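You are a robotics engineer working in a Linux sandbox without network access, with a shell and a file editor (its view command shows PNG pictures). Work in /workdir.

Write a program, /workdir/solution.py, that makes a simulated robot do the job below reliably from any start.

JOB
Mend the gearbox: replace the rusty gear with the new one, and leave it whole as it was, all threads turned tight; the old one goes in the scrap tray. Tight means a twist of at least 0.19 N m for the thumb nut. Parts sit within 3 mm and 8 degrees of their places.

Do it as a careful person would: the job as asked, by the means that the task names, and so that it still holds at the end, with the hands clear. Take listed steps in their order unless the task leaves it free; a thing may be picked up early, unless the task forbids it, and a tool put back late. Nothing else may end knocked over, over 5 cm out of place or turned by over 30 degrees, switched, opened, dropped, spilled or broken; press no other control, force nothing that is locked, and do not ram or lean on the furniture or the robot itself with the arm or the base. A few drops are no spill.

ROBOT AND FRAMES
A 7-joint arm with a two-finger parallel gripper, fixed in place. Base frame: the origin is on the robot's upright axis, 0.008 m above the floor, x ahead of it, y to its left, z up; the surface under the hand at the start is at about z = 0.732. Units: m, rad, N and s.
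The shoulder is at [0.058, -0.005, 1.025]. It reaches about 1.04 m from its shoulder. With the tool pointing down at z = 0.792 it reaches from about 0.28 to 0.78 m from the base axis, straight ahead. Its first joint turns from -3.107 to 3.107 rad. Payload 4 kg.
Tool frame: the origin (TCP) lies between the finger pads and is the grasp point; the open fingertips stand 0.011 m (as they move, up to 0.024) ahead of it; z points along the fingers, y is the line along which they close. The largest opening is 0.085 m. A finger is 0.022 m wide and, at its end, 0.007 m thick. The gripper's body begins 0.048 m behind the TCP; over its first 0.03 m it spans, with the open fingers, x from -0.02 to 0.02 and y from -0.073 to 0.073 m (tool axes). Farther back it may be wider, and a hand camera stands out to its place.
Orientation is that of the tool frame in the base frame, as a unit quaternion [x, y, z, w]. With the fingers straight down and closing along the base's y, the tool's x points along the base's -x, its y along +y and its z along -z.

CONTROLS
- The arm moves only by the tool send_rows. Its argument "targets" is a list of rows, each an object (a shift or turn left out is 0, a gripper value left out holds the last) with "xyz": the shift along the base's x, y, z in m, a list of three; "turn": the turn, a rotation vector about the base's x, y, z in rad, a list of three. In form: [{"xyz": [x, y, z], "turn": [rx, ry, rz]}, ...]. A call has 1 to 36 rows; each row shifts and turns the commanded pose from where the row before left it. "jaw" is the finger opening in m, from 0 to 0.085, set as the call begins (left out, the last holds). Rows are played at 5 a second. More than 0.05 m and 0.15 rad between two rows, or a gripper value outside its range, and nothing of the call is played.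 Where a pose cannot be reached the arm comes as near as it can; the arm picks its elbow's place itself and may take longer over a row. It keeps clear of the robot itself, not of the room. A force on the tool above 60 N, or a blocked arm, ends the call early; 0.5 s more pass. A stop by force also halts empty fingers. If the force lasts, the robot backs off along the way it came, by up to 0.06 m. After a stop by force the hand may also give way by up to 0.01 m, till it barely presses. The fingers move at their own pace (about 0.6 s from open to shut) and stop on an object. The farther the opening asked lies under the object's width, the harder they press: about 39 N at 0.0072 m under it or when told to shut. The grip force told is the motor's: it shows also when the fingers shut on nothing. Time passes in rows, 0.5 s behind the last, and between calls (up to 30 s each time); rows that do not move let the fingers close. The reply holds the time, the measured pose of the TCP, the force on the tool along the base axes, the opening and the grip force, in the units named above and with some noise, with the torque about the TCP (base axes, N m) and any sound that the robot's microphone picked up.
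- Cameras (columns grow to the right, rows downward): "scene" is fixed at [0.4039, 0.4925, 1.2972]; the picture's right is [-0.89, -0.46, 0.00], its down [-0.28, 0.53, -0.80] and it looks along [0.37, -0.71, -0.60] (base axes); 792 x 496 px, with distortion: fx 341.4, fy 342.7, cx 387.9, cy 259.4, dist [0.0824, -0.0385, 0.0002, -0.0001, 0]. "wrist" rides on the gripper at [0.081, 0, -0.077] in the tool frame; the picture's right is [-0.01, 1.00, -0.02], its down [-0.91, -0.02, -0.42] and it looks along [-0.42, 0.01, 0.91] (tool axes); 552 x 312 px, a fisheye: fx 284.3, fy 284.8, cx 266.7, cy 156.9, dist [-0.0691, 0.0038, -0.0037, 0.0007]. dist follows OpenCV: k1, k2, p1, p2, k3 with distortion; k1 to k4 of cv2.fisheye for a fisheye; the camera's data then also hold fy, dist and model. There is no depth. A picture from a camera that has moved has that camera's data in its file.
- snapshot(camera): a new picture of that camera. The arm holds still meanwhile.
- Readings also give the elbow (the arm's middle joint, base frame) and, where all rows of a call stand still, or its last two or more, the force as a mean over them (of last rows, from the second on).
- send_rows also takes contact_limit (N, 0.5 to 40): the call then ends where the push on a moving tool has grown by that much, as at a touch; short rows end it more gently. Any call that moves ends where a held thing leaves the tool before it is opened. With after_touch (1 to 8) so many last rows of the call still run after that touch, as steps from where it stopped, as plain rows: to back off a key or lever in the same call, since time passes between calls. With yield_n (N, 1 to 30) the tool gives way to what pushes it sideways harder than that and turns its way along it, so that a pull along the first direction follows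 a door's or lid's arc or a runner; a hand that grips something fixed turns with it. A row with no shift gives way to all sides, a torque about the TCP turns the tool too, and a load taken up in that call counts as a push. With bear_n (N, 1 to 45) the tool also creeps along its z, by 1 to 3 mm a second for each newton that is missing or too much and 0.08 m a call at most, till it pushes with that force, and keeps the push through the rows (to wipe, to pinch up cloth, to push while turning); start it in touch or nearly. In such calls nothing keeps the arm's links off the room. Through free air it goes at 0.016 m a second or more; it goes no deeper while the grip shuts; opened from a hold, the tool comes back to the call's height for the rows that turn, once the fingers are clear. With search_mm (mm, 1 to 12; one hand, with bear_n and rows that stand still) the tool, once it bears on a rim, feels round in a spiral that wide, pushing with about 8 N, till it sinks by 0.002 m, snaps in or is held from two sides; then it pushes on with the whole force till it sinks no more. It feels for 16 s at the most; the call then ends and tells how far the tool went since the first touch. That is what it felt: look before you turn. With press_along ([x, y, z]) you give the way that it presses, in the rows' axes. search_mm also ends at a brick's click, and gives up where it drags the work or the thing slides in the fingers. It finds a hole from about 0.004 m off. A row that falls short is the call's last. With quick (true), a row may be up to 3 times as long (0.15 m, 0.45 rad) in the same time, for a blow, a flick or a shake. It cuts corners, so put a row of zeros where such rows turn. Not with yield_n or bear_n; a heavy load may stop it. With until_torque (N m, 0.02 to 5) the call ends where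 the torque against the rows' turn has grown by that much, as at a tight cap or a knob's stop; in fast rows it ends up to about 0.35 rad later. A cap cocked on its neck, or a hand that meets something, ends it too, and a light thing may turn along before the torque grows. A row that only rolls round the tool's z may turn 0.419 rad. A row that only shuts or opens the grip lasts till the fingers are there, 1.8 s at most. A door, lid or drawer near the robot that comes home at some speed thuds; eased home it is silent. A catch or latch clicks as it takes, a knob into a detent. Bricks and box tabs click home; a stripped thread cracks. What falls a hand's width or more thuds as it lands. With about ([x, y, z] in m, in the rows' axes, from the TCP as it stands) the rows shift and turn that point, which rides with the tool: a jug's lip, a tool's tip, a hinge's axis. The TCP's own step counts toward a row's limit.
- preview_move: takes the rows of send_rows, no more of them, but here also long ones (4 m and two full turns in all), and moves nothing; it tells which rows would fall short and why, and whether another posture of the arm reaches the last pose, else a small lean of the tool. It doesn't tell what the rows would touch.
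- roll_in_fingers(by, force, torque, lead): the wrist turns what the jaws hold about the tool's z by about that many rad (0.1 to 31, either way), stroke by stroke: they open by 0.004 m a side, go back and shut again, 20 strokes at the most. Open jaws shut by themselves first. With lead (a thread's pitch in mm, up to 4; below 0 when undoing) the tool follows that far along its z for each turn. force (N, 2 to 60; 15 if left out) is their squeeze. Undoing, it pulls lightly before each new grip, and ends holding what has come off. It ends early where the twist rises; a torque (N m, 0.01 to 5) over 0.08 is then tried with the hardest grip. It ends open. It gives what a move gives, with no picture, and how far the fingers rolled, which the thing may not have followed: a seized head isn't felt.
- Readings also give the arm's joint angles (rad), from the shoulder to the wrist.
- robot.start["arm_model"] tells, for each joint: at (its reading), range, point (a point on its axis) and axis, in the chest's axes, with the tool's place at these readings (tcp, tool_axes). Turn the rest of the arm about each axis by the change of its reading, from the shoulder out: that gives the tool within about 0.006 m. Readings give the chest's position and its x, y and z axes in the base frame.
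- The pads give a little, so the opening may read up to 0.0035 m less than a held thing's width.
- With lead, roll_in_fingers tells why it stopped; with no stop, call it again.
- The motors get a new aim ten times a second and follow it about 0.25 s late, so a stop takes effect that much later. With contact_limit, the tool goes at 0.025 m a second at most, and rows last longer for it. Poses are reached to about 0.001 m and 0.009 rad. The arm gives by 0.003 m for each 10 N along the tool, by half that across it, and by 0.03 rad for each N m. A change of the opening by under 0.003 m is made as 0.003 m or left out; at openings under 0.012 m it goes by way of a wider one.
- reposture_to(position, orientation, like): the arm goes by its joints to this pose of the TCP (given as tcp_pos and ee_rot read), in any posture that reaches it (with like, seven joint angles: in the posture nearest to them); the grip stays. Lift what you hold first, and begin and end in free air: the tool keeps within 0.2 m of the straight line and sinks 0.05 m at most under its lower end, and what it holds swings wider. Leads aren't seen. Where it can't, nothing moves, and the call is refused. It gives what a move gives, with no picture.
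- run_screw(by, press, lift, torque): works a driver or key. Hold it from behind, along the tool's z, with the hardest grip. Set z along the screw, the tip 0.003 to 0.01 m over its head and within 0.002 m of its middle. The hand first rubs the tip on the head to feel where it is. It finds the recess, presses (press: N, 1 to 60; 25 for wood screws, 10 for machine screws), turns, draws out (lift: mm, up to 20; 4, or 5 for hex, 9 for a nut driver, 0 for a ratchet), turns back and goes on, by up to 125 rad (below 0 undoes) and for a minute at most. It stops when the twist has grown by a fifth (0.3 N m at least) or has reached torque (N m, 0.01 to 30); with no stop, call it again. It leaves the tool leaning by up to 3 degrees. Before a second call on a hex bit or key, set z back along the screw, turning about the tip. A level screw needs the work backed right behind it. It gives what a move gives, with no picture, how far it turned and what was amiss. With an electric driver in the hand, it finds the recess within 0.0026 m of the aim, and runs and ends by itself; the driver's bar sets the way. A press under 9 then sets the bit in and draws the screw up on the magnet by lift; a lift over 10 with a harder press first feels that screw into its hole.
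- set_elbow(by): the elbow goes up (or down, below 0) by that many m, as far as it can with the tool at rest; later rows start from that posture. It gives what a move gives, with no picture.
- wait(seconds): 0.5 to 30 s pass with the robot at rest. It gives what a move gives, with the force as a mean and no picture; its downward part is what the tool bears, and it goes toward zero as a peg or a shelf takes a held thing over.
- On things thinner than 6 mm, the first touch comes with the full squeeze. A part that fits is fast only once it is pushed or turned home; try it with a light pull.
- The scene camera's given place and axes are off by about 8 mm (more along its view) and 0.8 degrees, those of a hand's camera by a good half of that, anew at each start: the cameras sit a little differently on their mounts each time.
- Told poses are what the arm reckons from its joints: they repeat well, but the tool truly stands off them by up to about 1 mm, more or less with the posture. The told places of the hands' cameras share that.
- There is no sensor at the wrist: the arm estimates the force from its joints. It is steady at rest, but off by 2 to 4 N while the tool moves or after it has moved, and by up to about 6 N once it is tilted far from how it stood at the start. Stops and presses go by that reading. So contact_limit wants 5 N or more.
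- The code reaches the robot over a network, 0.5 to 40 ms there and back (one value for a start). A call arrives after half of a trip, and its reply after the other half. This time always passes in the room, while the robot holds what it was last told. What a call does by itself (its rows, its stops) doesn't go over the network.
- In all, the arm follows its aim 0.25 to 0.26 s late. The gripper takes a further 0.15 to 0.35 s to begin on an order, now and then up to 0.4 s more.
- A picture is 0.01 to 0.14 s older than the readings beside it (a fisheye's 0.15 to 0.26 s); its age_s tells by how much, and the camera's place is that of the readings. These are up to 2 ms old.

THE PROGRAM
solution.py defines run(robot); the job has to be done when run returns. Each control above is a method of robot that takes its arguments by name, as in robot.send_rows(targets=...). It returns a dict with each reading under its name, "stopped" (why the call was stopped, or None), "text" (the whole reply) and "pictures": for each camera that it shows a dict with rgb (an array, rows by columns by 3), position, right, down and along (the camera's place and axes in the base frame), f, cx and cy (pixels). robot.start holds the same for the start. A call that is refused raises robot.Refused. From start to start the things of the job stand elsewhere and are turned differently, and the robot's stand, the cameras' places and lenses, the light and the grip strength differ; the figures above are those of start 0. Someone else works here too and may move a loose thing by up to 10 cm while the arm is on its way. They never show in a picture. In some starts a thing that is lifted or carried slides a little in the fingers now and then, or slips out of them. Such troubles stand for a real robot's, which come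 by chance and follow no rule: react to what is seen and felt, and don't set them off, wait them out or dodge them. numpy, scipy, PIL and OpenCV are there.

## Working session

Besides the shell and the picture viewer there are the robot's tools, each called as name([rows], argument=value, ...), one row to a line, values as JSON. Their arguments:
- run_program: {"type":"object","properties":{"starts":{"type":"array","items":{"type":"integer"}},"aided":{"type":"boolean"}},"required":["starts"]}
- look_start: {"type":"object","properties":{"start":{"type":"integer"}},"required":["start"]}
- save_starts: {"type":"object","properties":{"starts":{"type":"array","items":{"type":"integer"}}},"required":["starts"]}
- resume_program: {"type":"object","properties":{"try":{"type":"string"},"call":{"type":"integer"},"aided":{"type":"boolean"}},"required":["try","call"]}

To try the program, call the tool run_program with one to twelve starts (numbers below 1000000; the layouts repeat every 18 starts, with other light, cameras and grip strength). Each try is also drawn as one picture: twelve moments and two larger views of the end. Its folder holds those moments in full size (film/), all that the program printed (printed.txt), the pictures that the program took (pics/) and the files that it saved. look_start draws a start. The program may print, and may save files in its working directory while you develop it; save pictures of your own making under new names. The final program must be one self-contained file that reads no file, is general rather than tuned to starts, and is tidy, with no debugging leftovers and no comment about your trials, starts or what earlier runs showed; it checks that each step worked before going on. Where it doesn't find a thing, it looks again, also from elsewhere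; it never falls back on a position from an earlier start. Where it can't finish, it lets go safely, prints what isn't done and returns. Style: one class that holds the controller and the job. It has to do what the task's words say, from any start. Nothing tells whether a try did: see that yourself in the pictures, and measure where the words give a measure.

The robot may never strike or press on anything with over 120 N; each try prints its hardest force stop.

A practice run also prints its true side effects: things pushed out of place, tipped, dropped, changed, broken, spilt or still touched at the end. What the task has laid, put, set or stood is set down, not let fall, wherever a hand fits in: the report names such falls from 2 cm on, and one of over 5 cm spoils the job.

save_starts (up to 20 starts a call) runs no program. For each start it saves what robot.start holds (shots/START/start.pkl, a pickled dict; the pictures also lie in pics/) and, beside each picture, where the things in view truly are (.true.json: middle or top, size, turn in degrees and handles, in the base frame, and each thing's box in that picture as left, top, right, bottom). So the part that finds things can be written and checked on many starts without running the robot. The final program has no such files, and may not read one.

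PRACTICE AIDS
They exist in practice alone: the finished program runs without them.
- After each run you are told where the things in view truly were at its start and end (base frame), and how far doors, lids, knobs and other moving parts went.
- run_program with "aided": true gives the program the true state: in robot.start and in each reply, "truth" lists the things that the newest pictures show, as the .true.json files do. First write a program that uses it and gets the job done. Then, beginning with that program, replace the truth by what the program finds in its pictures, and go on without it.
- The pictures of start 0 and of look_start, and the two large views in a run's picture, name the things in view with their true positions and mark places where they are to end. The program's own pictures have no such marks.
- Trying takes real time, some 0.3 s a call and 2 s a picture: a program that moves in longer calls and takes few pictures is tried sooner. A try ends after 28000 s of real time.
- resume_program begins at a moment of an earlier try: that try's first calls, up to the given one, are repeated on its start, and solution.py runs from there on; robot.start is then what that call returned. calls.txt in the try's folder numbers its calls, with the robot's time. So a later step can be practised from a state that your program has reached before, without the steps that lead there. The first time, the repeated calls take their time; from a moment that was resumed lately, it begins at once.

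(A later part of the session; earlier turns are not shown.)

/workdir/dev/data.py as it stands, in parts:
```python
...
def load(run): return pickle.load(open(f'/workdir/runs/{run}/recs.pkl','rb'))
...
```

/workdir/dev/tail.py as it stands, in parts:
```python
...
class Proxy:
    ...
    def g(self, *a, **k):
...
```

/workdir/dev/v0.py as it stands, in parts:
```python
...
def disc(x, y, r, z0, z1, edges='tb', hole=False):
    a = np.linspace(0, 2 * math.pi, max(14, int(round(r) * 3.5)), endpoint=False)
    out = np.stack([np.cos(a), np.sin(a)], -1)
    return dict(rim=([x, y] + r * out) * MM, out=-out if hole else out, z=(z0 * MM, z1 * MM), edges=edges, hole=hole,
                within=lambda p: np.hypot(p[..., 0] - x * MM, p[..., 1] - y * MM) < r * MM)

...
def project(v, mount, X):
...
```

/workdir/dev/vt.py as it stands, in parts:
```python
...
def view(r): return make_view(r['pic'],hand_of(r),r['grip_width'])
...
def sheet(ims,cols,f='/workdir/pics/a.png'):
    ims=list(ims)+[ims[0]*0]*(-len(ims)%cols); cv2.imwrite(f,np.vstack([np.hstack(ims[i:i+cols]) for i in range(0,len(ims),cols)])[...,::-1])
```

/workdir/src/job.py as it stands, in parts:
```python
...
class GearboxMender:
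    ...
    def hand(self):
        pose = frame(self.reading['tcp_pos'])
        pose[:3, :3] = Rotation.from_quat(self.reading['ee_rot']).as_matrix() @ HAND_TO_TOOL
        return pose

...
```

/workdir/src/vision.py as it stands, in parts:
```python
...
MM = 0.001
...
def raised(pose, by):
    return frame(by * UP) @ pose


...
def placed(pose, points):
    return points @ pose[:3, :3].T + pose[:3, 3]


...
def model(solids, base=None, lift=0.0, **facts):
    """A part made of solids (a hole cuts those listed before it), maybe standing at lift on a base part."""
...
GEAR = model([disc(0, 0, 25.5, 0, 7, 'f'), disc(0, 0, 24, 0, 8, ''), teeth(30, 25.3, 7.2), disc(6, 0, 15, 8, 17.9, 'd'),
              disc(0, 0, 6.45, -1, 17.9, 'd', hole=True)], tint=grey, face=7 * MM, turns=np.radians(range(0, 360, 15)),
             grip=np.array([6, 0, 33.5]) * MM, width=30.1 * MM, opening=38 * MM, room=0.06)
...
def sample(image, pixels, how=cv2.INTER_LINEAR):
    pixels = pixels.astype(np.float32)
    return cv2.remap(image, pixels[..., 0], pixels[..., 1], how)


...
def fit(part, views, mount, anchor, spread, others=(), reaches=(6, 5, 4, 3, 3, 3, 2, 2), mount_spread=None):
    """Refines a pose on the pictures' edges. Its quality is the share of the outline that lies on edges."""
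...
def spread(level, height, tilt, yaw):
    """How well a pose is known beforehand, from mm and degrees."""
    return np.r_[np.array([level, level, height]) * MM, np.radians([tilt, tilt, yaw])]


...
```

```bash
cd /workdir && sed -n 331,640p src/job.py
```

```text
            pose = self.case @ SEATS[name]
        else:
            views.append(self.locate(name, roll_of(self.grip_on(name, self.at[name]))))
            pose = self.at[name]
        self.travel(drawn_in(raised(self.grip_on(name, pose, roll), 0.028)), jaw=part.opening)
        self.straighten_elbow()
        view, others = self.look(), self.bodies(name)
        if name in self.fitted:
            found = fit(part, [view], self.mount, self.case_in(view) @ SEATS[name],
                        spread(0.3, 2 if part is NUT else 0.1, 0.05, 0.3), others)
        else:
            found = resting(part, views + [view], self.mount, pose, others, 3 if name == 'new gear' else 0.7)
            found = fit(part, [view], self.mount, found.pose, spread(1.5, 0.1, 0.1, 3), others)
        if found.quality < 0.45:
            return None
        grip = self.grip_on(name, found.pose, roll)
        self.move(drawn_in(raised(grip, 0.02)))
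        if self.lower(grip, 3 * MM if name == 'new gear' else 0.0) > 3 * MM:
            self.move(drawn_in(raised(grip, 0.028)))
            return None
        return found.pose

    def take(self, name, pose):
        """Notes that the shut fingers hold a part that stood at the pose."""
        part = THINGS[name]
        self.held, self.in_hand = name, np.linalg.inv(self.hand) @ pose
        self.in_hand[1, 3] -= placed(self.in_hand, part.grip - 0.02 * UP)[1]
        self.fitted.discard(name)
        self.at.pop(name, None)

    def pick(self, name):
        part = THINGS[name]
        for _ in range(4):
            pose = self.reach_for(name)
            if pose is None:
                continue
            self.play([self.aim], jaw=0.0)
            if abs(self.width - part.width) < 2.5 * MM:
                self.take(name, pose)
                self.move(drawn_in(raised(self.aim, 0.026)), step=0.004)
                return
            self.let_go(part)
        raise RuntimeError(f'the {name} could not be gripped')

    def let_go(self, part):
        self.held = None
        self.play([self.aim], jaw=max(part.opening, min(self.width + 0.005, 0.085)))
        self.move(drawn_in(raised(self.aim, 0.03)), step=0.015)

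    def free_spot(self, part, near):
        """The nearest place to a point where the bare table has room for a part and the hand."""
        free = self.bare.astype(np.uint8)
        cell = self.grid[0, 1, 0] - self.grid[0, 0, 0]
        for body, pose in self.bodies(self.held):
            cells = (placed(pose, body.points) - self.grid[0, 0])[:, :2] / cell
            cv2.fillConvexPoly(free, cv2.convexHull(cells.round().astype(np.int32)), 0)
        room = cv2.distanceTransform(free, cv2.DIST_L2, 5) * cell
        out = np.linalg.norm((self.grid - SHOULDER)[..., :2], axis=-1)
        farthest = min(0.64, np.linalg.norm((self.case[:3, 3] - SHOULDER)[:2]))
        cost = (np.linalg.norm(self.grid - near, axis=-1) + 20 * np.maximum(part.room - room, 0)
                + 5 * np.maximum(out - farthest, 0) + 5 * np.maximum(0.33 - out, 0))
        return self.grid[np.unravel_index(cost.argmin(), cost.shape)]

    def hand_for(self, pose):
        """The hand's pose that brings the held part to a pose, as far as the hand may lean."""
        hand = pose @ np.linalg.inv(self.in_hand)
        excess = max(0.0, tilt_of(hand) - 0.6)
        axis = np.cross(hand[:3, 2], UP)
        return turned(hand, pose[:3, 3], excess * axis / (np.linalg.norm(axis) + 1e-9))

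    def park(self):
        """Sets the held part down on the table, turned so that it can be gripped again."""
        name, part = self.held, THINGS[self.held]
        for _ in range(4):
            now = self.hand @ self.in_hand
            spot = self.free_spot(part, self.case[:3, 3])
            yaw = yaw_of(now) + bearing(spot) - bearing(now[:3, 3])
            if part is not NUT:
                regrip = roll_of(frame(spot, yaw + self.side(self.case)))
                yaw += np.clip(regrip, -2.4, 2.4) - regrip
            self.travel(raised(self.hand_for(frame(spot, yaw)), 0.022))
            self.see_held(self.look())
            goal = self.hand_for(frame(spot, yaw))
            self.move(raised(goal, 0.014))
            gap = self.lower(goal, 0.006)
            if self.reading['stopped'] and gap < 0.008:
                self.at[name] = frame(spot, yaw_of(self.hand @ self.in_hand))
                self.let_go(part)
                return
            self.bare &= np.linalg.norm(self.grid - spot, axis=-1) > 0.03
        raise RuntimeError(f'there is no free place for the {name}')

    def scrap(self):
        """Sets the held gear down in the tray."""
        def over_tray():
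            tray, now = self.at['tray'], self.hand @ self.in_hand
            spot = tray[:3, 3] + 4 * MM * UP
            yaw = yaw_of(now) + bearing(spot) - bearing(now[:3, 3])
            inward = np.array([-math.cos(bearing(spot)), -math.sin(bearing(spot)), 0])
            hand = self.hand_for(frame(spot, yaw))
            shift = np.clip(stretch(hand) - EASY_STRETCH, 0, 0.01) * inward
            return leaned_out(frame(shift) @ hand, spot + shift + 0.027 * inward, EASY_STRETCH)

        for _ in range(3):
            self.travel(drawn_in(raised(over_tray(), 0.055)))
            view, last = self.look(), self.at['tray']
            self.see_held(view)
            if not self.sight('tray', view):
                self.locate('tray')
            if apart(last, self.at['tray']) < 0.01:
                self.move(raised(over_tray(), 0.035))
                if self.lower(over_tray(), 0.005) < 0.01:
                    self.at['old gear'] = self.hand @ self.in_hand
                    self.let_go(GEAR)
                    return
        raise RuntimeError('the old gear could not be set into the tray')

    def held_square(self):
        """Whether the held part lies in the fingers as the case needs it."""
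        part = THINGS[self.held]
        ideal = np.linalg.inv(frame(part.grip, yaw_of(self.in_hand) * -1 if part is NUT else self.side(self.case)))
        off = offset(ideal, self.in_hand)
        return np.linalg.norm(off[:3]) < 3 * MM and np.linalg.norm(off[3:5]) < 0.045 and abs(off[5]) < 0.15

    def over_seat(self, case):
        """The upright hand's pose that brings the held part to its seat."""
        seat, in_hand = case @ SEATS[self.held], frame(self.in_hand[:3, 3], yaw_of(self.in_hand))
        yaw = yaw_of(hand_at(seat[:3, 3]) @ in_hand) if self.held in NUTS else yaw_of(seat)
        return frame(seat[:3, 3], yaw) @ np.linalg.inv(in_hand)

    def insert(self):
        """Lowers the held part over its pins. Returns whether it went home; it is still held."""
        name, entry = self.held, ENTRY[self.held]
        short = THREAD if name in NUTS else 0.0
        high = max(entry, CLEARANCE - SEATS[name][2, 3] - 0.004)
        self.travel(drawn_in(raised(self.over_seat(self.case), high)))
        self.straighten_elbow()
        for attempt in range(5):
            view = self.look()
            if not self.see_held(view) or not self.held_square():
                return False
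            goal = self.over_seat(self.case_in(view))
            self.move(raised(goal, entry), step=0.008)
            if attempt == 0 and high > entry + 0.005:
                continue
            goal = raised(goal, short)
            gap = self.lower(goal, 0.002)
            if gap > 2 * MM and not (name == 'new gear' and gap < 0.012):
                self.play([self.aim] * 3, bear_n=8, search_mm=3)
                gap = self.lower(raised(self.aim, goal[2, 3] - self.aim[2, 3]), 0.002)
            if name == 'new gear' and 2 * MM < gap < 0.012:
                bore = (self.hand @ self.in_hand)[:3, 3]
                self.play([turned(self.aim, bore, 0.1 * math.sin(k * math.pi / 8) * UP) for k in range(20)], bear_n=4)
                gap = self.lower(raised(self.aim, goal[2, 3] - self.aim[2, 3]), 0.002)
            if gap < 2 * MM:
                return True
            self.move(raised(self.aim, goal[2, 3] - short + entry - self.aim[2, 3]), step=0.005)
        return False

    def is_seated(self, name):
        view = self.look()
        seat = self.case_in(view) @ SEATS[name]
        found = fit(THINGS[name], [view], self.mount, seat, spread(0.7, 2, 1, 4), self.bodies(name))
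        off = offset(seat, found.pose)
        return found.quality > 0.45 and np.linalg.norm(off[:3]) < 2.5 * MM and abs(off[5]) < math.radians(6)

    # ------------------------------------------------------------------------------------------ nuts

    def unscrew(self, name):
        """Turns a nut off, stroke by stroke, with a light pull after each. Ends holding it."""
        for _ in range(3):
            pose = self.reach_for(name, -STROKE / 2)
            if pose is not None:
                break
        else:
            raise RuntimeError(f'the {name} could not be reached')
        start = self.aim
        for stroke in range(16):
            turning = spin(start, STROKE)
            self.play([start] + turning + [raised(turning[-1], 4 * MM)] * 3, jaw=0.0)
            if abs(self.width - NUT.width) > 2.5 * MM:
                break
            if self.hand[2, 3] - start[2, 3] > 2.6 * MM:
                self.take(name, self.hand @ frame(-NUT.grip))
                self.move(drawn_in(raised(self.aim, 0.012)), step=0.004)
                return
            start = raised(start, PITCH * STROKE / (2 * math.pi))
            back = start @ frame(yaw=STROKE)
            self.play([self.aim] + way(self.aim, back, ease=False) + spin(back, -STROKE), jaw=NUT.opening)
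        raise RuntimeError(f'the {name} does not come off')

    def nut_height(self, name, expected):
        """How far a nut on its stud is above its seat, and its pose."""
        view = self.look()
        seat = self.case_in(view) @ SEATS[name]
        found = fit(NUT, [view], self.mount, raised(seat, expected), spread(0.15, 3, 0.05, 1), self.bodies(name))
        return found.pose[2, 3] - seat[2, 3], found.pose

    def screw_down(self, name):
        """Runs the held nut down its stud and tightens it."""
        self.held = None
        self.fitted.add(name)
        self.play([raised(self.aim, -1.5 * MM)] + spin(raised(self.aim, -1.5 * MM), -STROKE / 2))
        height = THREAD
        for _ in range(14):
            start = hand_at(self.aim[:3, 3] + 1.0 * MM * UP, STROKE / 2)
            back = start @ frame(yaw=-STROKE)
            self.play([self.aim] + way(self.aim, back, ease=False) + spin(back, STROKE) + [start], jaw=NUT.opening)
            height, pose = self.nut_height(name, height)
            start = hand_at(placed(pose, NUT.grip), STROKE / 2)
            self.move(start)
            if height < 1.5 * MM:
                break
            pressed = raised(start, -1.5 * MM)
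            self.play([self.aim, pressed] + spin(pressed, -STROKE), jaw=0.0)
        else:
            raise RuntimeError(f'the {name} does not run down its thread')
        self.move(hand_at(start[:3, 3]))
        for _ in range(3):
            self.note(self.robot.roll_in_fingers(by=16, lead=PITCH / MM, torque=TIGHTEN))
            self.aim = self.hand
            if self.reading['stopped']:
                break
        self.let_go(NUT)
        self.nut_height(name, 0)

    # ------------------------------------------------------------------------------------------ the steps

    def persist(self, step):
        """Repeats a step until it says that it is done; a part that slips out is fetched again."""
        for _ in range(6):
            try:
                if step():
                    return
            except InterruptedError as trouble:
                print(trouble)
        raise RuntimeError('a step failed too often')

    def take_off(self, name):
        if name not in self.fitted:
            self.locate(name)
            return True
        if name in NUTS:
            self.unscrew(name)
        else:
            self.pick(name)
        self.park()
        return True

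    def discard_old_gear(self):
        self.pick('old gear')
        self.scrap()
        return True

    def put_on(self, name):
        self.pick(name)
        if not (self.held_square() and self.insert()):
            self.park()
            return False
        if name in NUTS:
            self.screw_down(name)
            return True
        self.fitted.add(name)
        self.let_go(THINGS[name])
        return self.is_seated(name)

    def steps(self):
        yield 'find the gearbox, the new gear and the tray', lambda: self.find_everything() or True
        for name in (*NUTS, 'cover', 'rod'):
            yield f'take the {name} off', lambda name=name: self.take_off(name)
        yield 'put the rusty gear in the scrap tray', self.discard_old_gear
        for name in ('new gear', 'rod', 'cover', *NUTS):
            yield f'put the {name} on', lambda name=name: self.put_on(name)

    def stand_clear(self):
        try:
            if self.held:
                self.park()
        except (InterruptedError, RuntimeError) as trouble:
            print(trouble)
        self.held = None
        self.play([self.aim], jaw=min(self.width + 0.006, 0.085))
        self.travel(drawn_in(frame([*self.aim[:2, 3], self.table + 0.22], yaw_of(self.aim)), 0.62))

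    def mend(self):
        to_do = list(self.steps())
        try:
            while to_do:
                self.persist(to_do[0][1])
                print('done:', to_do.pop(0)[0])
        except (RuntimeError, self.robot.Refused) as trouble:
            print(f'stopped: {trouble}. Not done:', '; '.join(words for words, _ in to_do))
        self.stand_clear()


def run(robot):
    GearboxMender(robot).mend()
```

```bash
cd /workdir && ls dev runs && for f in build.sh tail.py vt.py data.py restore.py show.py m2.py m3.py; do echo "== $f"; cat dev/$f; done
```

```text
dev:
ba.pkl
ba.py
base.py
build.sh
cal.pkl
d1.py
d2.py
d3.py
data.py
dims.py
m1.py
m2.py
m3.py
mk_cal.py
mont.py
ov.py
r.py
restore.py
s.py
show.py
t1.py
t2.py
t3.py
t4.py
t5.py
t6.py
t7.py
t8.py
tail.py
v0.py
vt.py

runs:
002_start1
003_start0
004_start0
005_start0
006_start0
007_start0
008_start0
009_start2
009_start4
010_start0
011_start0
011_start1
011_start10
011_start11
011_start12
011_start2
011_start3
011_start5
011_start6
011_start7
011_start8
011_start9
012_start13
012_start14
012_start15
012_start16
012_start17
012_start4
013_start5
015_start0
015_start14
015_start16
015_start17
015_start3
015_start5
016_start0
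016_start10
016_start14
016_start16
016_start2
016_start3
016_start5
016_start7
017_start10
018_start10
019_start10
020_start1
020_start10
020_start3
== build.sh
#!/bin/bash
# usage: build.sh final | build.sh dev [main-snippet-file]
cd /workdir
cat src/vision.py src/job.py > solution.py
if [ "$1" != final ]; then
  echo "
TRACE = 'find_case sight locate see_held reach_for pick park scrap insert is_seated unscrew nut_height screw_down take_off put_on held_square recover flip hunt tighten'.split()
def MAIN(m): m.mend()" >> solution.py
  [ -n "$2" ] && cat "$2" >> solution.py
  cat dev/tail.py >> solution.py
fi
python3 -m py_compile solution.py && python3 -m pyflakes solution.py 2>/dev/null | head
== tail.py


# ======================= development harness =======================
import pickle, time, traceback, functools
LOG = []; RECS = []; G = Record(calls=0, t=0, truth={}, m=None, depth=0)
def dbg(*a):
    LOG.append(f'[{G.calls} {G.t:.0f}] ' + ' '.join(str(x) for x in a))
def r1(a, n=1): return np.round(a, n).tolist()
def six(o): return r1(np.r_[o[:3] * 1e3, np.degrees(o[3:])])
class Proxy:
    def __init__(self, robot): self._r = robot; self.start = robot.start; self.Refused = robot.Refused
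    def __getattr__(self, name):
        f = getattr(self._r, name)
        def call(**kw):
            r = f(**kw); G.calls += 1; G.t = r.get('t', G.t)
            if r.get('truth'):
                G.truth = [t for t in r['truth'] if 'centre' in t and 'foot_top_z' in t]
            if name == 'snapshot':
                m = G.m
                RECS.append(dict(tag=G.stack[-1] if G.stack else '', call=G.calls, pic=r['pictures']['wrist'], truth=r.get('truth'), held=m.held, in_hand=m.in_hand, fitted=set(m.fitted), at=dict(m.at), case=m.case, mount=m.mount,
                                 **{k: m.reading.get(k) for k in ('t', 'tcp_pos', 'ee_rot', 'grip_width', 'joint angles')}))
                dbg('  snap', len(RECS) - 1)
            else:
                o = {k: v for k, v in kw.items() if k not in ('targets', 'position', 'orientation', 'like')}
                extra = [l for l in r['text'].split('\n') if not l.startswith(('t:', 'tcp', 'ee_', 'contact_f', 'wrist_t', 'grip_w', 'grasp', 'joint', 'elbow', 'chest', 'mean f'))]
                dbg('  ', name[:4], len(kw.get('targets', ())), o, 'p', r1(np.array(r['tcp_pos']) * 1e3), 'aimerr', r1((np.array(r['tcp_pos']) - G.m.aim[:3, 3]) * 1e3), 'f', r['contact_force'], 'tz', r['wrist_torque'][2], 'w', r['grip_width'], 'j3,7', r['joint angles'][2], r['joint angles'][6], ' '.join(extra)[:330].replace("the force on the tool changed by as much as was asked; the commanded pose now lies on the row's line, as far along as the tool got", 'TOUCH'))
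            return r
        return call
G.stack = []
_fit = fit
NAMES = {id(v): k for k, v in dict(OPEN=OPEN_CASE, SHUT=SHUT_CASE, COVER=COVER, NUT=NUT, ROD=ROD, GEAR=GEAR, TRAY=TRAY).items()}
def fit(part, views, mount, anchor, *a, **k):
    f = _fit(part, views, mount, anchor, *a, **k)
    if G.stack[-1:] != ['find_case']: dbg('     fit', NAMES.get(id(part)), len(views), 'q', round(f.quality, 2), 'd', six(offset(anchor, f.pose)), 'at', r1(f.pose[:3, 3] * 1e3))
    return f
def traced(name):
    f = getattr(GearboxMender, name)
    @functools.wraps(f)
    def g(self, *a, **k):
        dbg(' ' * len(G.stack) + '>' + name, [x for x in a if isinstance(x, str)], self.held or ''); G.stack.append(name)
        try: out = f(self, *a, **k)
        except Exception as e:
            dbg('!' + name, repr(e)); raise
        finally: G.stack.pop()
        if name == 'see_held': dbg('   in hand', six(offset(frame(-THINGS[self.held].grip), self.in_hand)))
        if name == 'find_case' and out: dbg('   case', r1(self.case[:3, 3] * 1e3), round(math.degrees(yaw_of(self.case)), 1), 'mount', six(offset(np.eye(4), self.mount)), [(t['centre'], t['foot_top_z'], t['yaw']) for t in G.truth if t['name'] == 'gear case'])
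        if name == 'nut_height': dbg('   height', round(out[0] * 1e3, 2))
        if isinstance(out, (bool, np.bool_)): dbg('   <' + name, out)
        if name in ('park', 'scrap', 'is_seated', 'screw_down'): flush()
        return out
    setattr(GearboxMender, name, g)
for _n in TRACE:
    if hasattr(GearboxMender, _n): traced(_n)
def flush():
    open('log.txt', 'w').write('\n'.join(LOG) + '\n')
def run(robot):
    t0 = time.time()
    G.m = GearboxMender(Proxy(robot))
    try: MAIN(G.m)
    except Exception: print(traceback.format_exc()[-900:]); dbg(traceback.format_exc())
    flush(); pickle.dump(RECS, open('recs.pkl', 'wb')); print('sim', G.t, 'real', round(time.time() - t0), 'calls', G.calls)
== vt.py
import sys,time; sys.path.insert(0,'/workdir/dev'); sys.path.insert(0,'/workdir/src')
from data import *; from vision import *
def hand_of(r):
    h=frame(r['tcp_pos']); h[:3,:3]=Rotation.from_quat(r['ee_rot']).as_matrix()@np.diag([-1,1,-1]); return h
def view(r): return make_view(r['pic'],hand_of(r),r['grip_width'])
def tpose(t): return frame([*t['centre'][:2],t['foot_top_z'][0]],math.radians(t['yaw']))
def err(a,b): o=offset(a,b); return np.r_[o[:3]*1e3,np.degrees(o[3:])].round(1).tolist()
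def draw(v,mount,items,scale=2,mask=False):
    rgb=v.rgb*(0.5+0.5*clear_pixels(v,mount)[...,None])+(1-clear_pixels(v,mount)[...,None])*[0,0.15,0] if mask else v.rgb
    im=cv2.resize((rgb*255).astype(np.uint8),None,fx=scale,fy=scale,interpolation=cv2.INTER_CUBIC)
    for part,pose,*o in items:
        s=visible(part,v,mount,pose,o[0] if o else ())
        if not s.any(): continue
        m=match(part,v,mount,pose,s,2)
        for q,h in zip(project(v,mount,placed(pose,part.points[s])),m.hits): cv2.circle(im,tuple(np.round(((q+.5)*scale-.5)*16).astype(int).tolist()),16,(0,255,255) if h else (255,0,0),-1,cv2.LINE_AA,4)
    return im
def sheet(ims,cols,f='/workdir/pics/a.png'):
    ims=list(ims)+[ims[0]*0]*(-len(ims)%cols); cv2.imwrite(f,np.vstack([np.hstack(ims[i:i+cols]) for i in range(0,len(ims),cols)])[...,::-1])
== data.py
import pickle, glob, numpy as np
def load(run): return pickle.load(open(f'/workdir/runs/{run}/recs.pkl','rb'))
def coll(s): return load((glob.glob(f'/workdir/runs/011_start{s}')+glob.glob(f'/workdir/runs/012_start{s}'))[0].split('/')[-1])
def truth(recs):
    T={}
    for r in recs:
        for t in r['truth'] or []:
            if 'centre' in t: T[t['name']]=t
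    return T
== restore.py
"""usage: restore.py run call -> prints a snippet that restores the program's state at that call"""
import sys,pickle,numpy as np
R=pickle.load(open(f'/workdir/runs/{sys.argv[1]}/recs.pkl','rb')); call=int(sys.argv[2])
r=[r for r in R if r['call']>call][0]
a=lambda x:'np.array(%r)'%(np.round(x,7).tolist(),)
print('def RESTORE(m):')
print('    m.case=%s; m.mount=%s; m.table=m.case[2,3]; m.fitted=%r'%(a(r['case']),a(r['mount']),r['fitted']))
print('    m.at={%s}'%', '.join('%r:%s'%(k,a(v)) for k,v in r['at'].items()))
print('    m.grid=level_grid(m.case[:3,3],.45,.005); m.bare=(m.grid[...,0]>.33)&(m.grid[...,0]<m.case[0,3]+.03)&(abs(m.grid[...,1]-m.case[1,3])<.22)')
print('    G.calls=%d'%call)
== show.py
import sys,pickle,numpy as np
from PIL import Image, ImageDraw
run,out,scale,cols=sys.argv[1],sys.argv[2],float(sys.argv[3]),int(sys.argv[4]); tags=sys.argv[5:]
recs=pickle.load(open(f'runs/{run}/recs.pkl','rb'))
sel=[]
for t in tags:
    sel+=[(int(t),recs[int(t)])] if t.lstrip('-').isdigit() else [(i,r) for i,r in enumerate(recs) if r['tag']==t]
ims=[]
for i,r in sel:
    im=Image.fromarray(np.asarray(r['pic']['rgb']).astype(np.uint8)); im=im.resize((int(im.width*scale),int(im.height*scale)),Image.LANCZOS)
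    ImageDraw.Draw(im).text((4,4),f"{i} {r['tag']}",fill=(0,255,255)); ims.append(im)
w=max(i.width for i in ims);h=max(i.height for i in ims)
W=Image.new('RGB',(w*cols,h*((len(ims)+cols-1)//cols)))
for k,i in enumerate(ims): W.paste(i,((k%cols)*w,(k//cols)*h))
W.save(out)
== m2.py
def TR(tag=''):
    G.m.look(); dbg('TRUTH', tag, [(t['name'], t['centre'], t['tilt'], t['yaw']) for t in G.truth if t['name'] in ('thrust washer', 'gear bush', 'rusty gear')], G.m.reading['contact_force']); print(LOG[-1])
def MAIN(m):
    RESTORE(m)
    pose = m.reach_for('old gear'); m.play([m.aim], jaw=0.0); m.take('old gear', pose)
    m.move(raised(m.aim, 0.026), step=0.004); TR('up26')
    m.move(raised(m.aim, 0.02), step=0.004); TR('up46')
    for k in range(9):
        m.note(m.robot.wait(seconds=3 if k < 3 else 15)); TR('wait')
    a = m.aim
    m.play([raised(a, d) for d in (0.007, -0.007) * 5] + [a], quick=True); TR('quick bob')
== m3.py
def nutyaw(m, name):
    m.look(); p = (m.case @ SEATS[name])[:2, 3]
    t = [t for t in G.truth if t['name'] == 'thumb nut' and np.linalg.norm(np.array(t['centre'][:2]) - p) < 0.02]
    return t[0]['yaw'] if t else None
def ramp(m, name, step, n, tag):
    out = []; y0 = nutyaw(m, name); h0 = yaw_of(m.hand)
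    for k in range(n):
        m.play([m.aim @ frame(yaw=step)])
        y = nutyaw(m, name)
        out.append((round(math.degrees(wrap(yaw_of(m.hand) - h0)), 1), None if y is None else round((y - y0 + 180) % 360 - 180), m.reading['wrist_torque'][2]))
        if 'sound' in m.reading['text'] or 'crack' in m.reading['text']: out.append(m.reading['text'][-100:])
    dbg('RAMP', tag, out)
def MAIN(m):
    m.unfold(); m.find_case(m.survey((-0.3, 0.2, 0.7), 0.5))
    name = NUTS[0]
    m.reach_for(name); start = m.aim
    ramp(m, name, 0.04, 3, 'free ccw'); ramp(m, name, -0.04, 3, 'free cw')
    m.play([m.aim], jaw=0.0); ramp(m, name, 0.04, 12, 'undo initial'); m.play(spin(m.aim, 1.0))
    for tq in (0.3, 0.5):
        m.play([m.aim], jaw=0.036); m.move(start)
        m.note(m.robot.roll_in_fingers(by=16, lead=1, torque=tq)); m.aim = m.hand; dbg('RAMP', tq, m.reading['text'][-260:].replace('\n', ' | '), nutyaw(m, name))
        m.move(start); m.play([m.aim], jaw=0.0); ramp(m, name, 0.04, 12, f'undo {tq}'); m.play(spin(m.aim, 0.5))
    ramp(m, name, -0.08, 32, 'tighten')
    m.let_go(NUT)
```

```bash
cd /workdir && cp src/vision.py dev/vision_016.py && cp src/job.py dev/job_016.py && cat > dev/t9.py <<'E'
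from vt import *
R=load('016_start14')
for r in R:
    for t in r['truth'] or []:
        if t['name'] in ('gear case','thrust washer'): print(t)
    if r['truth'] and any(t['name']=='thrust washer' for t in r['truth']): break
for run in ('017_start10','018_start10','019_start10'):
    R=load(run); print(run)
    for i,r in enumerate(R):
        T={t['name']:t for t in r['truth'] or [] if 'centre' in t}
        print(' ',i,r['held'],[(n[-5:],round((T[n]['foot_top_z'][0]-r['case'][2,3])*1e3)) for n in ('rusty gear','gear bush','thrust washer') if n in T],end=';')
    print()
E
cd dev && python3 t9.py | tail -8 | cut -c1-1500
```

```text
{'name': 'gear case', 'centre': [0.54, 0.076, 0.771], 'size': [0.2, 0.13, 0.061], 'yaw': -155.0, 'tilt': 0, 'foot_top_z': [0.741, 0.802]}
{'name': 'thrust washer', 'centre': [0.558, 0.084, 0.758], 'size': [0.03, 0.03, 0.003], 'yaw': -155.0, 'tilt': 0, 'foot_top_z': [0.757, 0.76]}
017_start10
  0 None [(' gear', 19), (' bush', 19)];  1 old gear [(' gear', 27), (' bush', 27)];  2 old gear [(' gear', 27), (' bush', 27)];  3 old gear [(' gear', 27), (' bush', 27)];  4 old gear [(' gear', 27), (' bush', 27)];  5 old gear [(' gear', 27), (' bush', 27)];  6 old gear [(' gear', 27), (' bush', 27)];  7 old gear [(' gear', 27), (' bush', 27)];  8 old gear [(' gear', 27), (' bush', 27)];  9 old gear [(' gear', 27), (' bush', 19)];  10 old gear [(' gear', 34), (' bush', 19)];  11 old gear [(' gear', 34), (' bush', 19)];  12 None [(' gear', 19), (' bush', 19)];  13 None [];  14 None [];  15 None [];  16 None [];  17 None [];  18 None [];
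018_start10
  0 None [(' gear', 19), (' bush', 19)];  1 old gear [(' gear', 30), (' bush', 30)];  2 old gear [(' gear', 30), (' bush', 30)];  3 old gear [(' gear', 30), (' bush', 25)];  4 old gear [(' gear', 31), (' bush', 19)];  5 old gear [(' gear', 31), (' bush', 19)];  6 old gear [(' gear', 31), (' bush', 20)];  7 old gear [(' gear', 71), (' bush', 59), ('asher', 16)];  8 old gear [(' gear', 68), (' bush', 19), ('asher', 16)];
019_start10
  0 None [(' gear', 19), (' bush', 19)];  1 old gear [(' gear', 45), (' bush', 45)];  2 old gear [(' gear', 65), (' bush', 65)];  3 old gear [(' gear', 65), (' bush', 65)];  4 old gear [(' gear', 65), (' bush', 64)];  5 old gear [(' gear', 65), (' bush', 64)];  6 old gear [(' gear', 65), ('asher', 16)];  7 old gear [(' gear', 65), ('asher', 16)];  8 old gear [(' gear', 65), ('asher', 16)];  9 old gear [(' gear', 65), ('asher', 16)];  10 old gear [(' gear', 65), ('asher', 16)];  11 old gear [(' gear', 65), ('asher', 16)];  12 old gear [(' gear', 65), ('asher', 16)];
```

```bash
cd /workdir && cat > dev/t9.py <<'E'
from vt import *
BUSH = model([disc(0, 0, 6.4, 0, 20, 'tb'), disc(0, 0, 4.4, -1, 20, hole=True)])
def probe(r):
    v=view(r); m=r['mount']; g=fit(GEAR,[v],m,v.hand@r['in_hand'],spread(1.5,.3,.3,3))
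    # bore interior brightness against hub top
    a=np.linspace(0,2*np.pi,40,endpoint=False); c=np.c_[np.cos(a),np.sin(a),0*a]
    bore=np.vstack([c*rr for rr in (1,2,3,3.7,4.4,5,5.6)])*MM+[0,0,.0179]
    hub=c*.011+[.007,0,.0179]; hub=hub[np.linalg.norm(hub[:,:2],axis=1)>.009]
    B=sample(v.lab,project(v,m,placed(g.pose,bore))[None])[0]; H=np.median(sample(v.lab,project(v,m,placed(g.pose,hub))[None])[0],0)
    qs=[round(fit(BUSH,[v],m,raised(g.pose,-d*MM),spread(.1,.3,.05,1),[(GEAR,g.pose)],reaches=(2,2)).quality,2) for d in (0,2,4,6,8,10,12)]
    return g,np.percentile(B[:,0],[10,50,90,97]).round().tolist(),np.percentile(B[:,2],[10,50,90,97]).round().tolist(),H.round().tolist(),qs
ims=[]
for run,idx in [('017_start10',(1,9,10)),('018_start10',(3,4,7,8)),('019_start10',(2,6))]+[(f'016_start{s}',None) for s in (0,2,3,5,7,10,14,16)]:
    R=load(run)
    for i in idx or [i for i,r in enumerate(R) if r['held']=='old gear'][:1]:
        r=R[i]; T={t['name']:t for t in r['truth'] or [] if 'centre' in t}
        g,*o=probe(r); print(run,i,[round((T[n]['foot_top_z'][0]-r['case'][2,3])*1e3) for n in ('rusty gear','gear bush') if n in T],round(g.quality,2),*o)
        v=view(r); p=project(v,r['mount'],placed(g.pose,np.array([0,0,.018]))).round().astype(int)
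        ims.append(cv2.resize((v.rgb[p[1]-40:p[1]+40,p[0]-40:p[0]+40]*255).astype(np.uint8),(160,160)))
sheet(ims,6)
E
cd dev && python3 t9.py | sed 's/np.float64//g; s/\.0\b//g'
```

```text
017_start10 1 [27, 27] 0.53 [12, 39, 87, 91] [9, 24, 49, 50] [35, 7, 17] [(0.71), (0.38), (0.23), (0.23), (0.17), (0.07), (0.13)]
017_start10 9 [27, 19] 0.52 [13, 36, 99, 99] [2, 9, 27, 33] [36, 7, 17] [(0.44), (0.41), (0.13), (0.23), (0.33), (0.1), (0.13)]
017_start10 10 [34, 19] 0.46 [4, 15, 20, 21] [4, 8, 10, 10] [37, 7, 18] [(0.32), (0.35), (0.13), (0.13), (0.1), (0.17), (0)]
018_start10 3 [30, 25] 0.45 [16, 34, 77, 82] [4, 21, 41, 46] [39, 7, 18] [(0.44), (0.38), (0.23), (0.4), (0.17), (0.13), (0.07)]
018_start10 4 [31, 19] 0.54 [9, 18, 55, 59] [3, 9, 15, 22] [36, 6, 18] [(0.35), (0.29), (0.13), (0.1), (0.03), (0.33), (0.17)]
018_start10 7 [71, 59] 0.6 [6, 17, 25, 47] [6, 9, 21, 31] [36, 7, 18] [(0.35), (0.41), (0.1), (0.1), (0.17), (0.17), (0.13)]
018_start10 8 [68, 19] 0.27 [5, 18, 22, 67] [3, 9, 10, 10] [36, 7, 17] [(0.15), (0.35), (0.03), (0.2), (0.17), (0.07), (0.1)]
019_start10 2 [65, 65] 0.58 [6, 17, 87, 90] [8, 21, 51, 52] [36, 7, 18] [(0.62), (0.24), (0.2), (0.17), (0.17), (0.13), (0.13)]
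019_start10 6 [65] 0.64 [4, 17, 21, 28] [3, 8, 10, 10] [38, 7, 19] [(0.32), (0.41), (0.17), (0.1), (0.17), (0.03), (0.17)]
016_start0 22 [60, 3] 0.41 [2, 8, 12, 13] [2, 7, 9, 10] [31, 14, 19] [(0.15), (0.59), (0.07), (0.23), (0.13), (0.27), (0)]
016_start2 21 [55, 62] 0.59 [9, 12, 77, 81] [13, 18, 51, 53] [31, 11, 20] [(0.79), (0.5), (0.2), (0.17), (0.17), (0.17), (0.17)]
016_start3 21 [61] 0.63 [2, 9, 16, 20] [2, 6, 9, 16] [39, 11, 17] [(0.34), (0.34), (0.07), (0.17), (0.13), (0.13), (0.03)]
016_start5 21 [59, 59] 0.65 [7, 16, 84, 87] [10, 18, 36, 38] [32, 12, 13] [(0.63), (0.35), (0.2), (0.23), (0.1), (0.17), (0.17)]
016_start7 21 [58, 58] 0.52 [8, 19, 90, 94] [12, 19, 34, 36] [35, 6, 13] [(0.56), (0.29), (0.17), (0.2), (0.13), (0.17), (0.1)]
016_start10 21 [59, 59] 0.34 [10, 17, 81, 89] [14, 22, 48, 50] [36, 7, 18] [(0.57), (0.31), (0.3), (0.2), (0.13), (0.1), (0.2)]
016_start14 21 [59, 20] 0.46 [8, 17, 24, 37] [6, 9, 12, 21] [35, 11, 17] [(0.32), (0.38), (0.1), (0.1), (0.03), (0), (0.03)]
016_start16 21 [58, 58] 0.44 [7, 15, 51, 55] [10, 20, 37, 39] [30, 11, 14] [(0.55), (0.42), (0.37), (0.2), (0.17), (0.2), (0.27)]
```

View /workdir/pics/a.png

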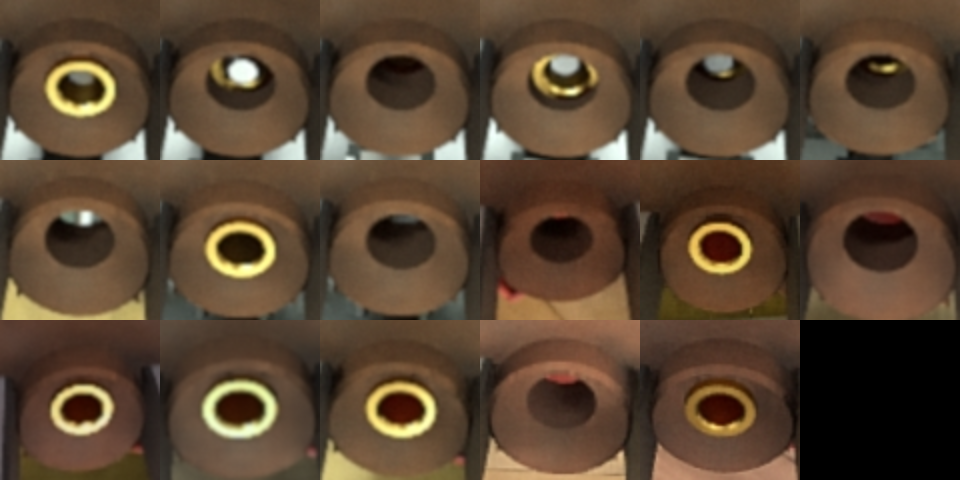

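```bash
cd /workdir && grep -h " roll " runs/020_start1/log.txt runs/020_start3/log.txt runs/016_start14/log.txt | sed 's/.*j3,7//' | cut -c1-330; for s in 0 2 3 5 7 10 14 16; do grep -A12 ">reach_for \['old gear" runs/016_start$s/log.txt | grep "fit GEAR" | head -1 | cut -c1-90; done; sed -n '/>put_on \[.first nut/,/>put_on \[.second nut/p' runs/016_start14/log.txt | grep -v "snap\|fit " | cut -c1-150 | sed -n '1,32p'
```

```text
 -0.178 -1.758 fingers rolled: 1.239 strokes: 3 stopped: the twist at the wrist rose to the torque asked for
 -0.267 -2.14 fingers rolled: 1.361 strokes: 4 stopped: the twist at the wrist rose to the torque asked for
 -0.077 -1.639 fingers rolled: 1.274 strokes: 3 stopped: the twist at the wrist rose to the torque asked for
 0.403 -2.271 fingers rolled: 8.221 strokes: 9 stopped: it turns too hard, or the strokes slip, at about 0.48 N m
 0.016 -0.925 fingers rolled: 7.749 strokes: 5 stopped: the twist at the wrist rose to the torque asked for
 -0.038 -0.627 fingers rolled: 3.683 strokes: 4 stopped: the twist at the wrist rose to the torque asked for
[110 359]      fit GEAR 1 q 0.43 d [-0.3, -0.0, -0.0, 0.0, -0.0, -0.0] at [560.5, 59.2, 75
[112 374]      fit GEAR 1 q 0.51 d [-0.0, 0.1, -0.0, -0.0, -0.0, 0.0] at [684.9, 130.1, 75
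[111 373]      fit GEAR 1 q 0.51 d [-0.3, -0.2, -0.0, 0.0, -0.0, -0.0] at [694.9, 134.5, 7
[112 374]      fit GEAR 1 q 0.52 d [-0.3, -0.1, -0.0, 0.0, -0.0, -0.0] at [616.0, 277.1, 7
[112 361]      fit GEAR 1 q 0.49 d [-0.3, -0.0, -0.0, 0.0, -0.0, -0.0] at [611.1, -27.2, 7
[112 356]      fit GEAR 1 q 0.51 d [-0.2, 0.1, -0.0, -0.0, -0.0, -0.0] at [553.9, 118.7, 7
[112 354]      fit GEAR 1 q 0.5 d [-0.2, -0.1, -0.0, 0.0, -0.0, -0.0] at [558.1, 84.4, 759
[111 370]      fit GEAR 1 q 0.57 d [-0.2, -0.0, -0.0, -0.0, -0.0, 0.0] at [689.0, 204.4, 7
[187 494] >put_on ['first nut'] 
[187 494]  >pick ['first nut'] 
[187 494]   >reach_for ['first nut'] 
[187 494]    >locate ['first nut'] 
[188 496]    send 7 {'jaw': 0.085} p [475.3, 191.3, 891.0] aimerr [0.3, 0.3, 0.6] f [0.4, -0.9, -0.7] tz 0.06 w 0.0851 j3,7 -0.216 -0.117 
[189 496]     >sight ['first nut'] 
[189 496]    <sight True
[190 498]    send 9 {'jaw': 0.036000000000000004} p [475.0, 191.3, 795.7] aimerr [-0.3, 0.3, 0.4] f [0.8, -1.1, 0.4] tz 0.08 w 0.0363 j3,7 -0.173 -0.1
[192 500]    send 5 {} p [475.6, 190.4, 787.6] aimerr [0.1, -0.1, -0.2] f [0.6, -1.7, 0.8] tz 0.24 w 0.0363 j3,7 -0.169 -0.161 
[193 502]    send 9 {'contact_limit': 6} p [475.6, 190.3, 767.4] aimerr [0.1, -0.2, -0.4] f [-0.2, -0.8, 0.7] tz 0.11 w 0.0363 j3,7 -0.157 -0.168 
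[194 503]    send 1 {'jaw': 0.0} p [475.5, 190.3, 768.5] aimerr [-0.0, -0.2, 0.7] f [-0.1, -0.5, 1.2] tz 0.18 w 0.0257 j3,7 -0.159 -0.168 
[195 506]    send 10 {} p [475.5, 190.4, 793.6] aimerr [-0.0, -0.1, -0.2] f [0.8, -1.4, -1.8] tz 0.07 w 0.0257 j3,7 -0.171 -0.157 
[195 506]  >held_square [] first nut
[195 506]    <held_square True
[195 506]  >insert [] first nut
[196 509]    send 15 {} p [555.5, 137.8, 836.4] aimerr [0.3, -0.3, 0.3] f [0.7, -2.0, -0.6] tz 0.11 w 0.0257 j3,7 -0.143 -0.098 
[197 509]   >see_held [] first nut
[197 509]    in hand [-0.4, 0.1, -0.7, 0.1, 0.0, 131.8]
[197 509]    <see_held True
[197 509]   >held_square [] first nut
[197 509]    <held_square True
[198 511]    send 5 {} p [554.0, 138.0, 832.5] aimerr [-0.2, 0.0, -0.0] f [0.9, -2.2, 0.5] tz 0.13 w 0.0257 j3,7 -0.143 -0.099 
[199 513]    send 9 {'contact_limit': 6} p [554.0, 138.2, 820.6] aimerr [-0.2, 0.2, 2.6] f [-0.5, -2.5, -0.1] tz 0.08 w 0.0257 j3,7 -0.14 -0.101 stopp
[199 513]    <insert True
[199 513]  >screw_down ['first nut'] first nut
[200 516]    send 7 {} p [554.9, 138.9, 820.2] aimerr [0.7, 0.9, 1.1] f [-0.8, 3.0, -0.8] tz 0.15 w 0.0251 j3,7 1.089 -1.58 
[201 520]    send 15 {'jaw': 0.036000000000000004} p [554.3, 137.7, 820.1] aimerr [0.1, -0.3, 0.0] f [-0.3, 0.1, 1.1] tz 0.1 w 0.0363 j3,7 -1.084 1.57
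[201 520]   >nut_height ['first nut'] 
[202 520]    height 6.19
[203 522]    send 5 {} p [554.1, 137.7, 819.9] aimerr [0.2, -0.7, 0.4] f [-0.2, 0.0, 1.3] tz 0.07 w 0.0363 j3,7 -1.082 1.573 
[204 527]    send 14 {'jaw': 0.0} p [554.3, 138.1, 819.0] aimerr [0.4, -0.3, 1.0] f [0.7, -1.1, 1.4] tz 0.14 w 0.0251 j3,7 1.223 -1.51 
[205 532]    send 15 {'jaw': 0.036000000000000004} p [554.1, 138.7, 818.7] aimerr [0.2, 0.3, -0.3] f [-3.4, -1.9, -0.5] tz 0.14 w 0.0363 j3,7 -1.026 1
```

```bash
cd /workdir && python3 dev/show.py 017_start10 pics/a.png 1.0 2 0 13 15 17
```

```text
(no output)
```

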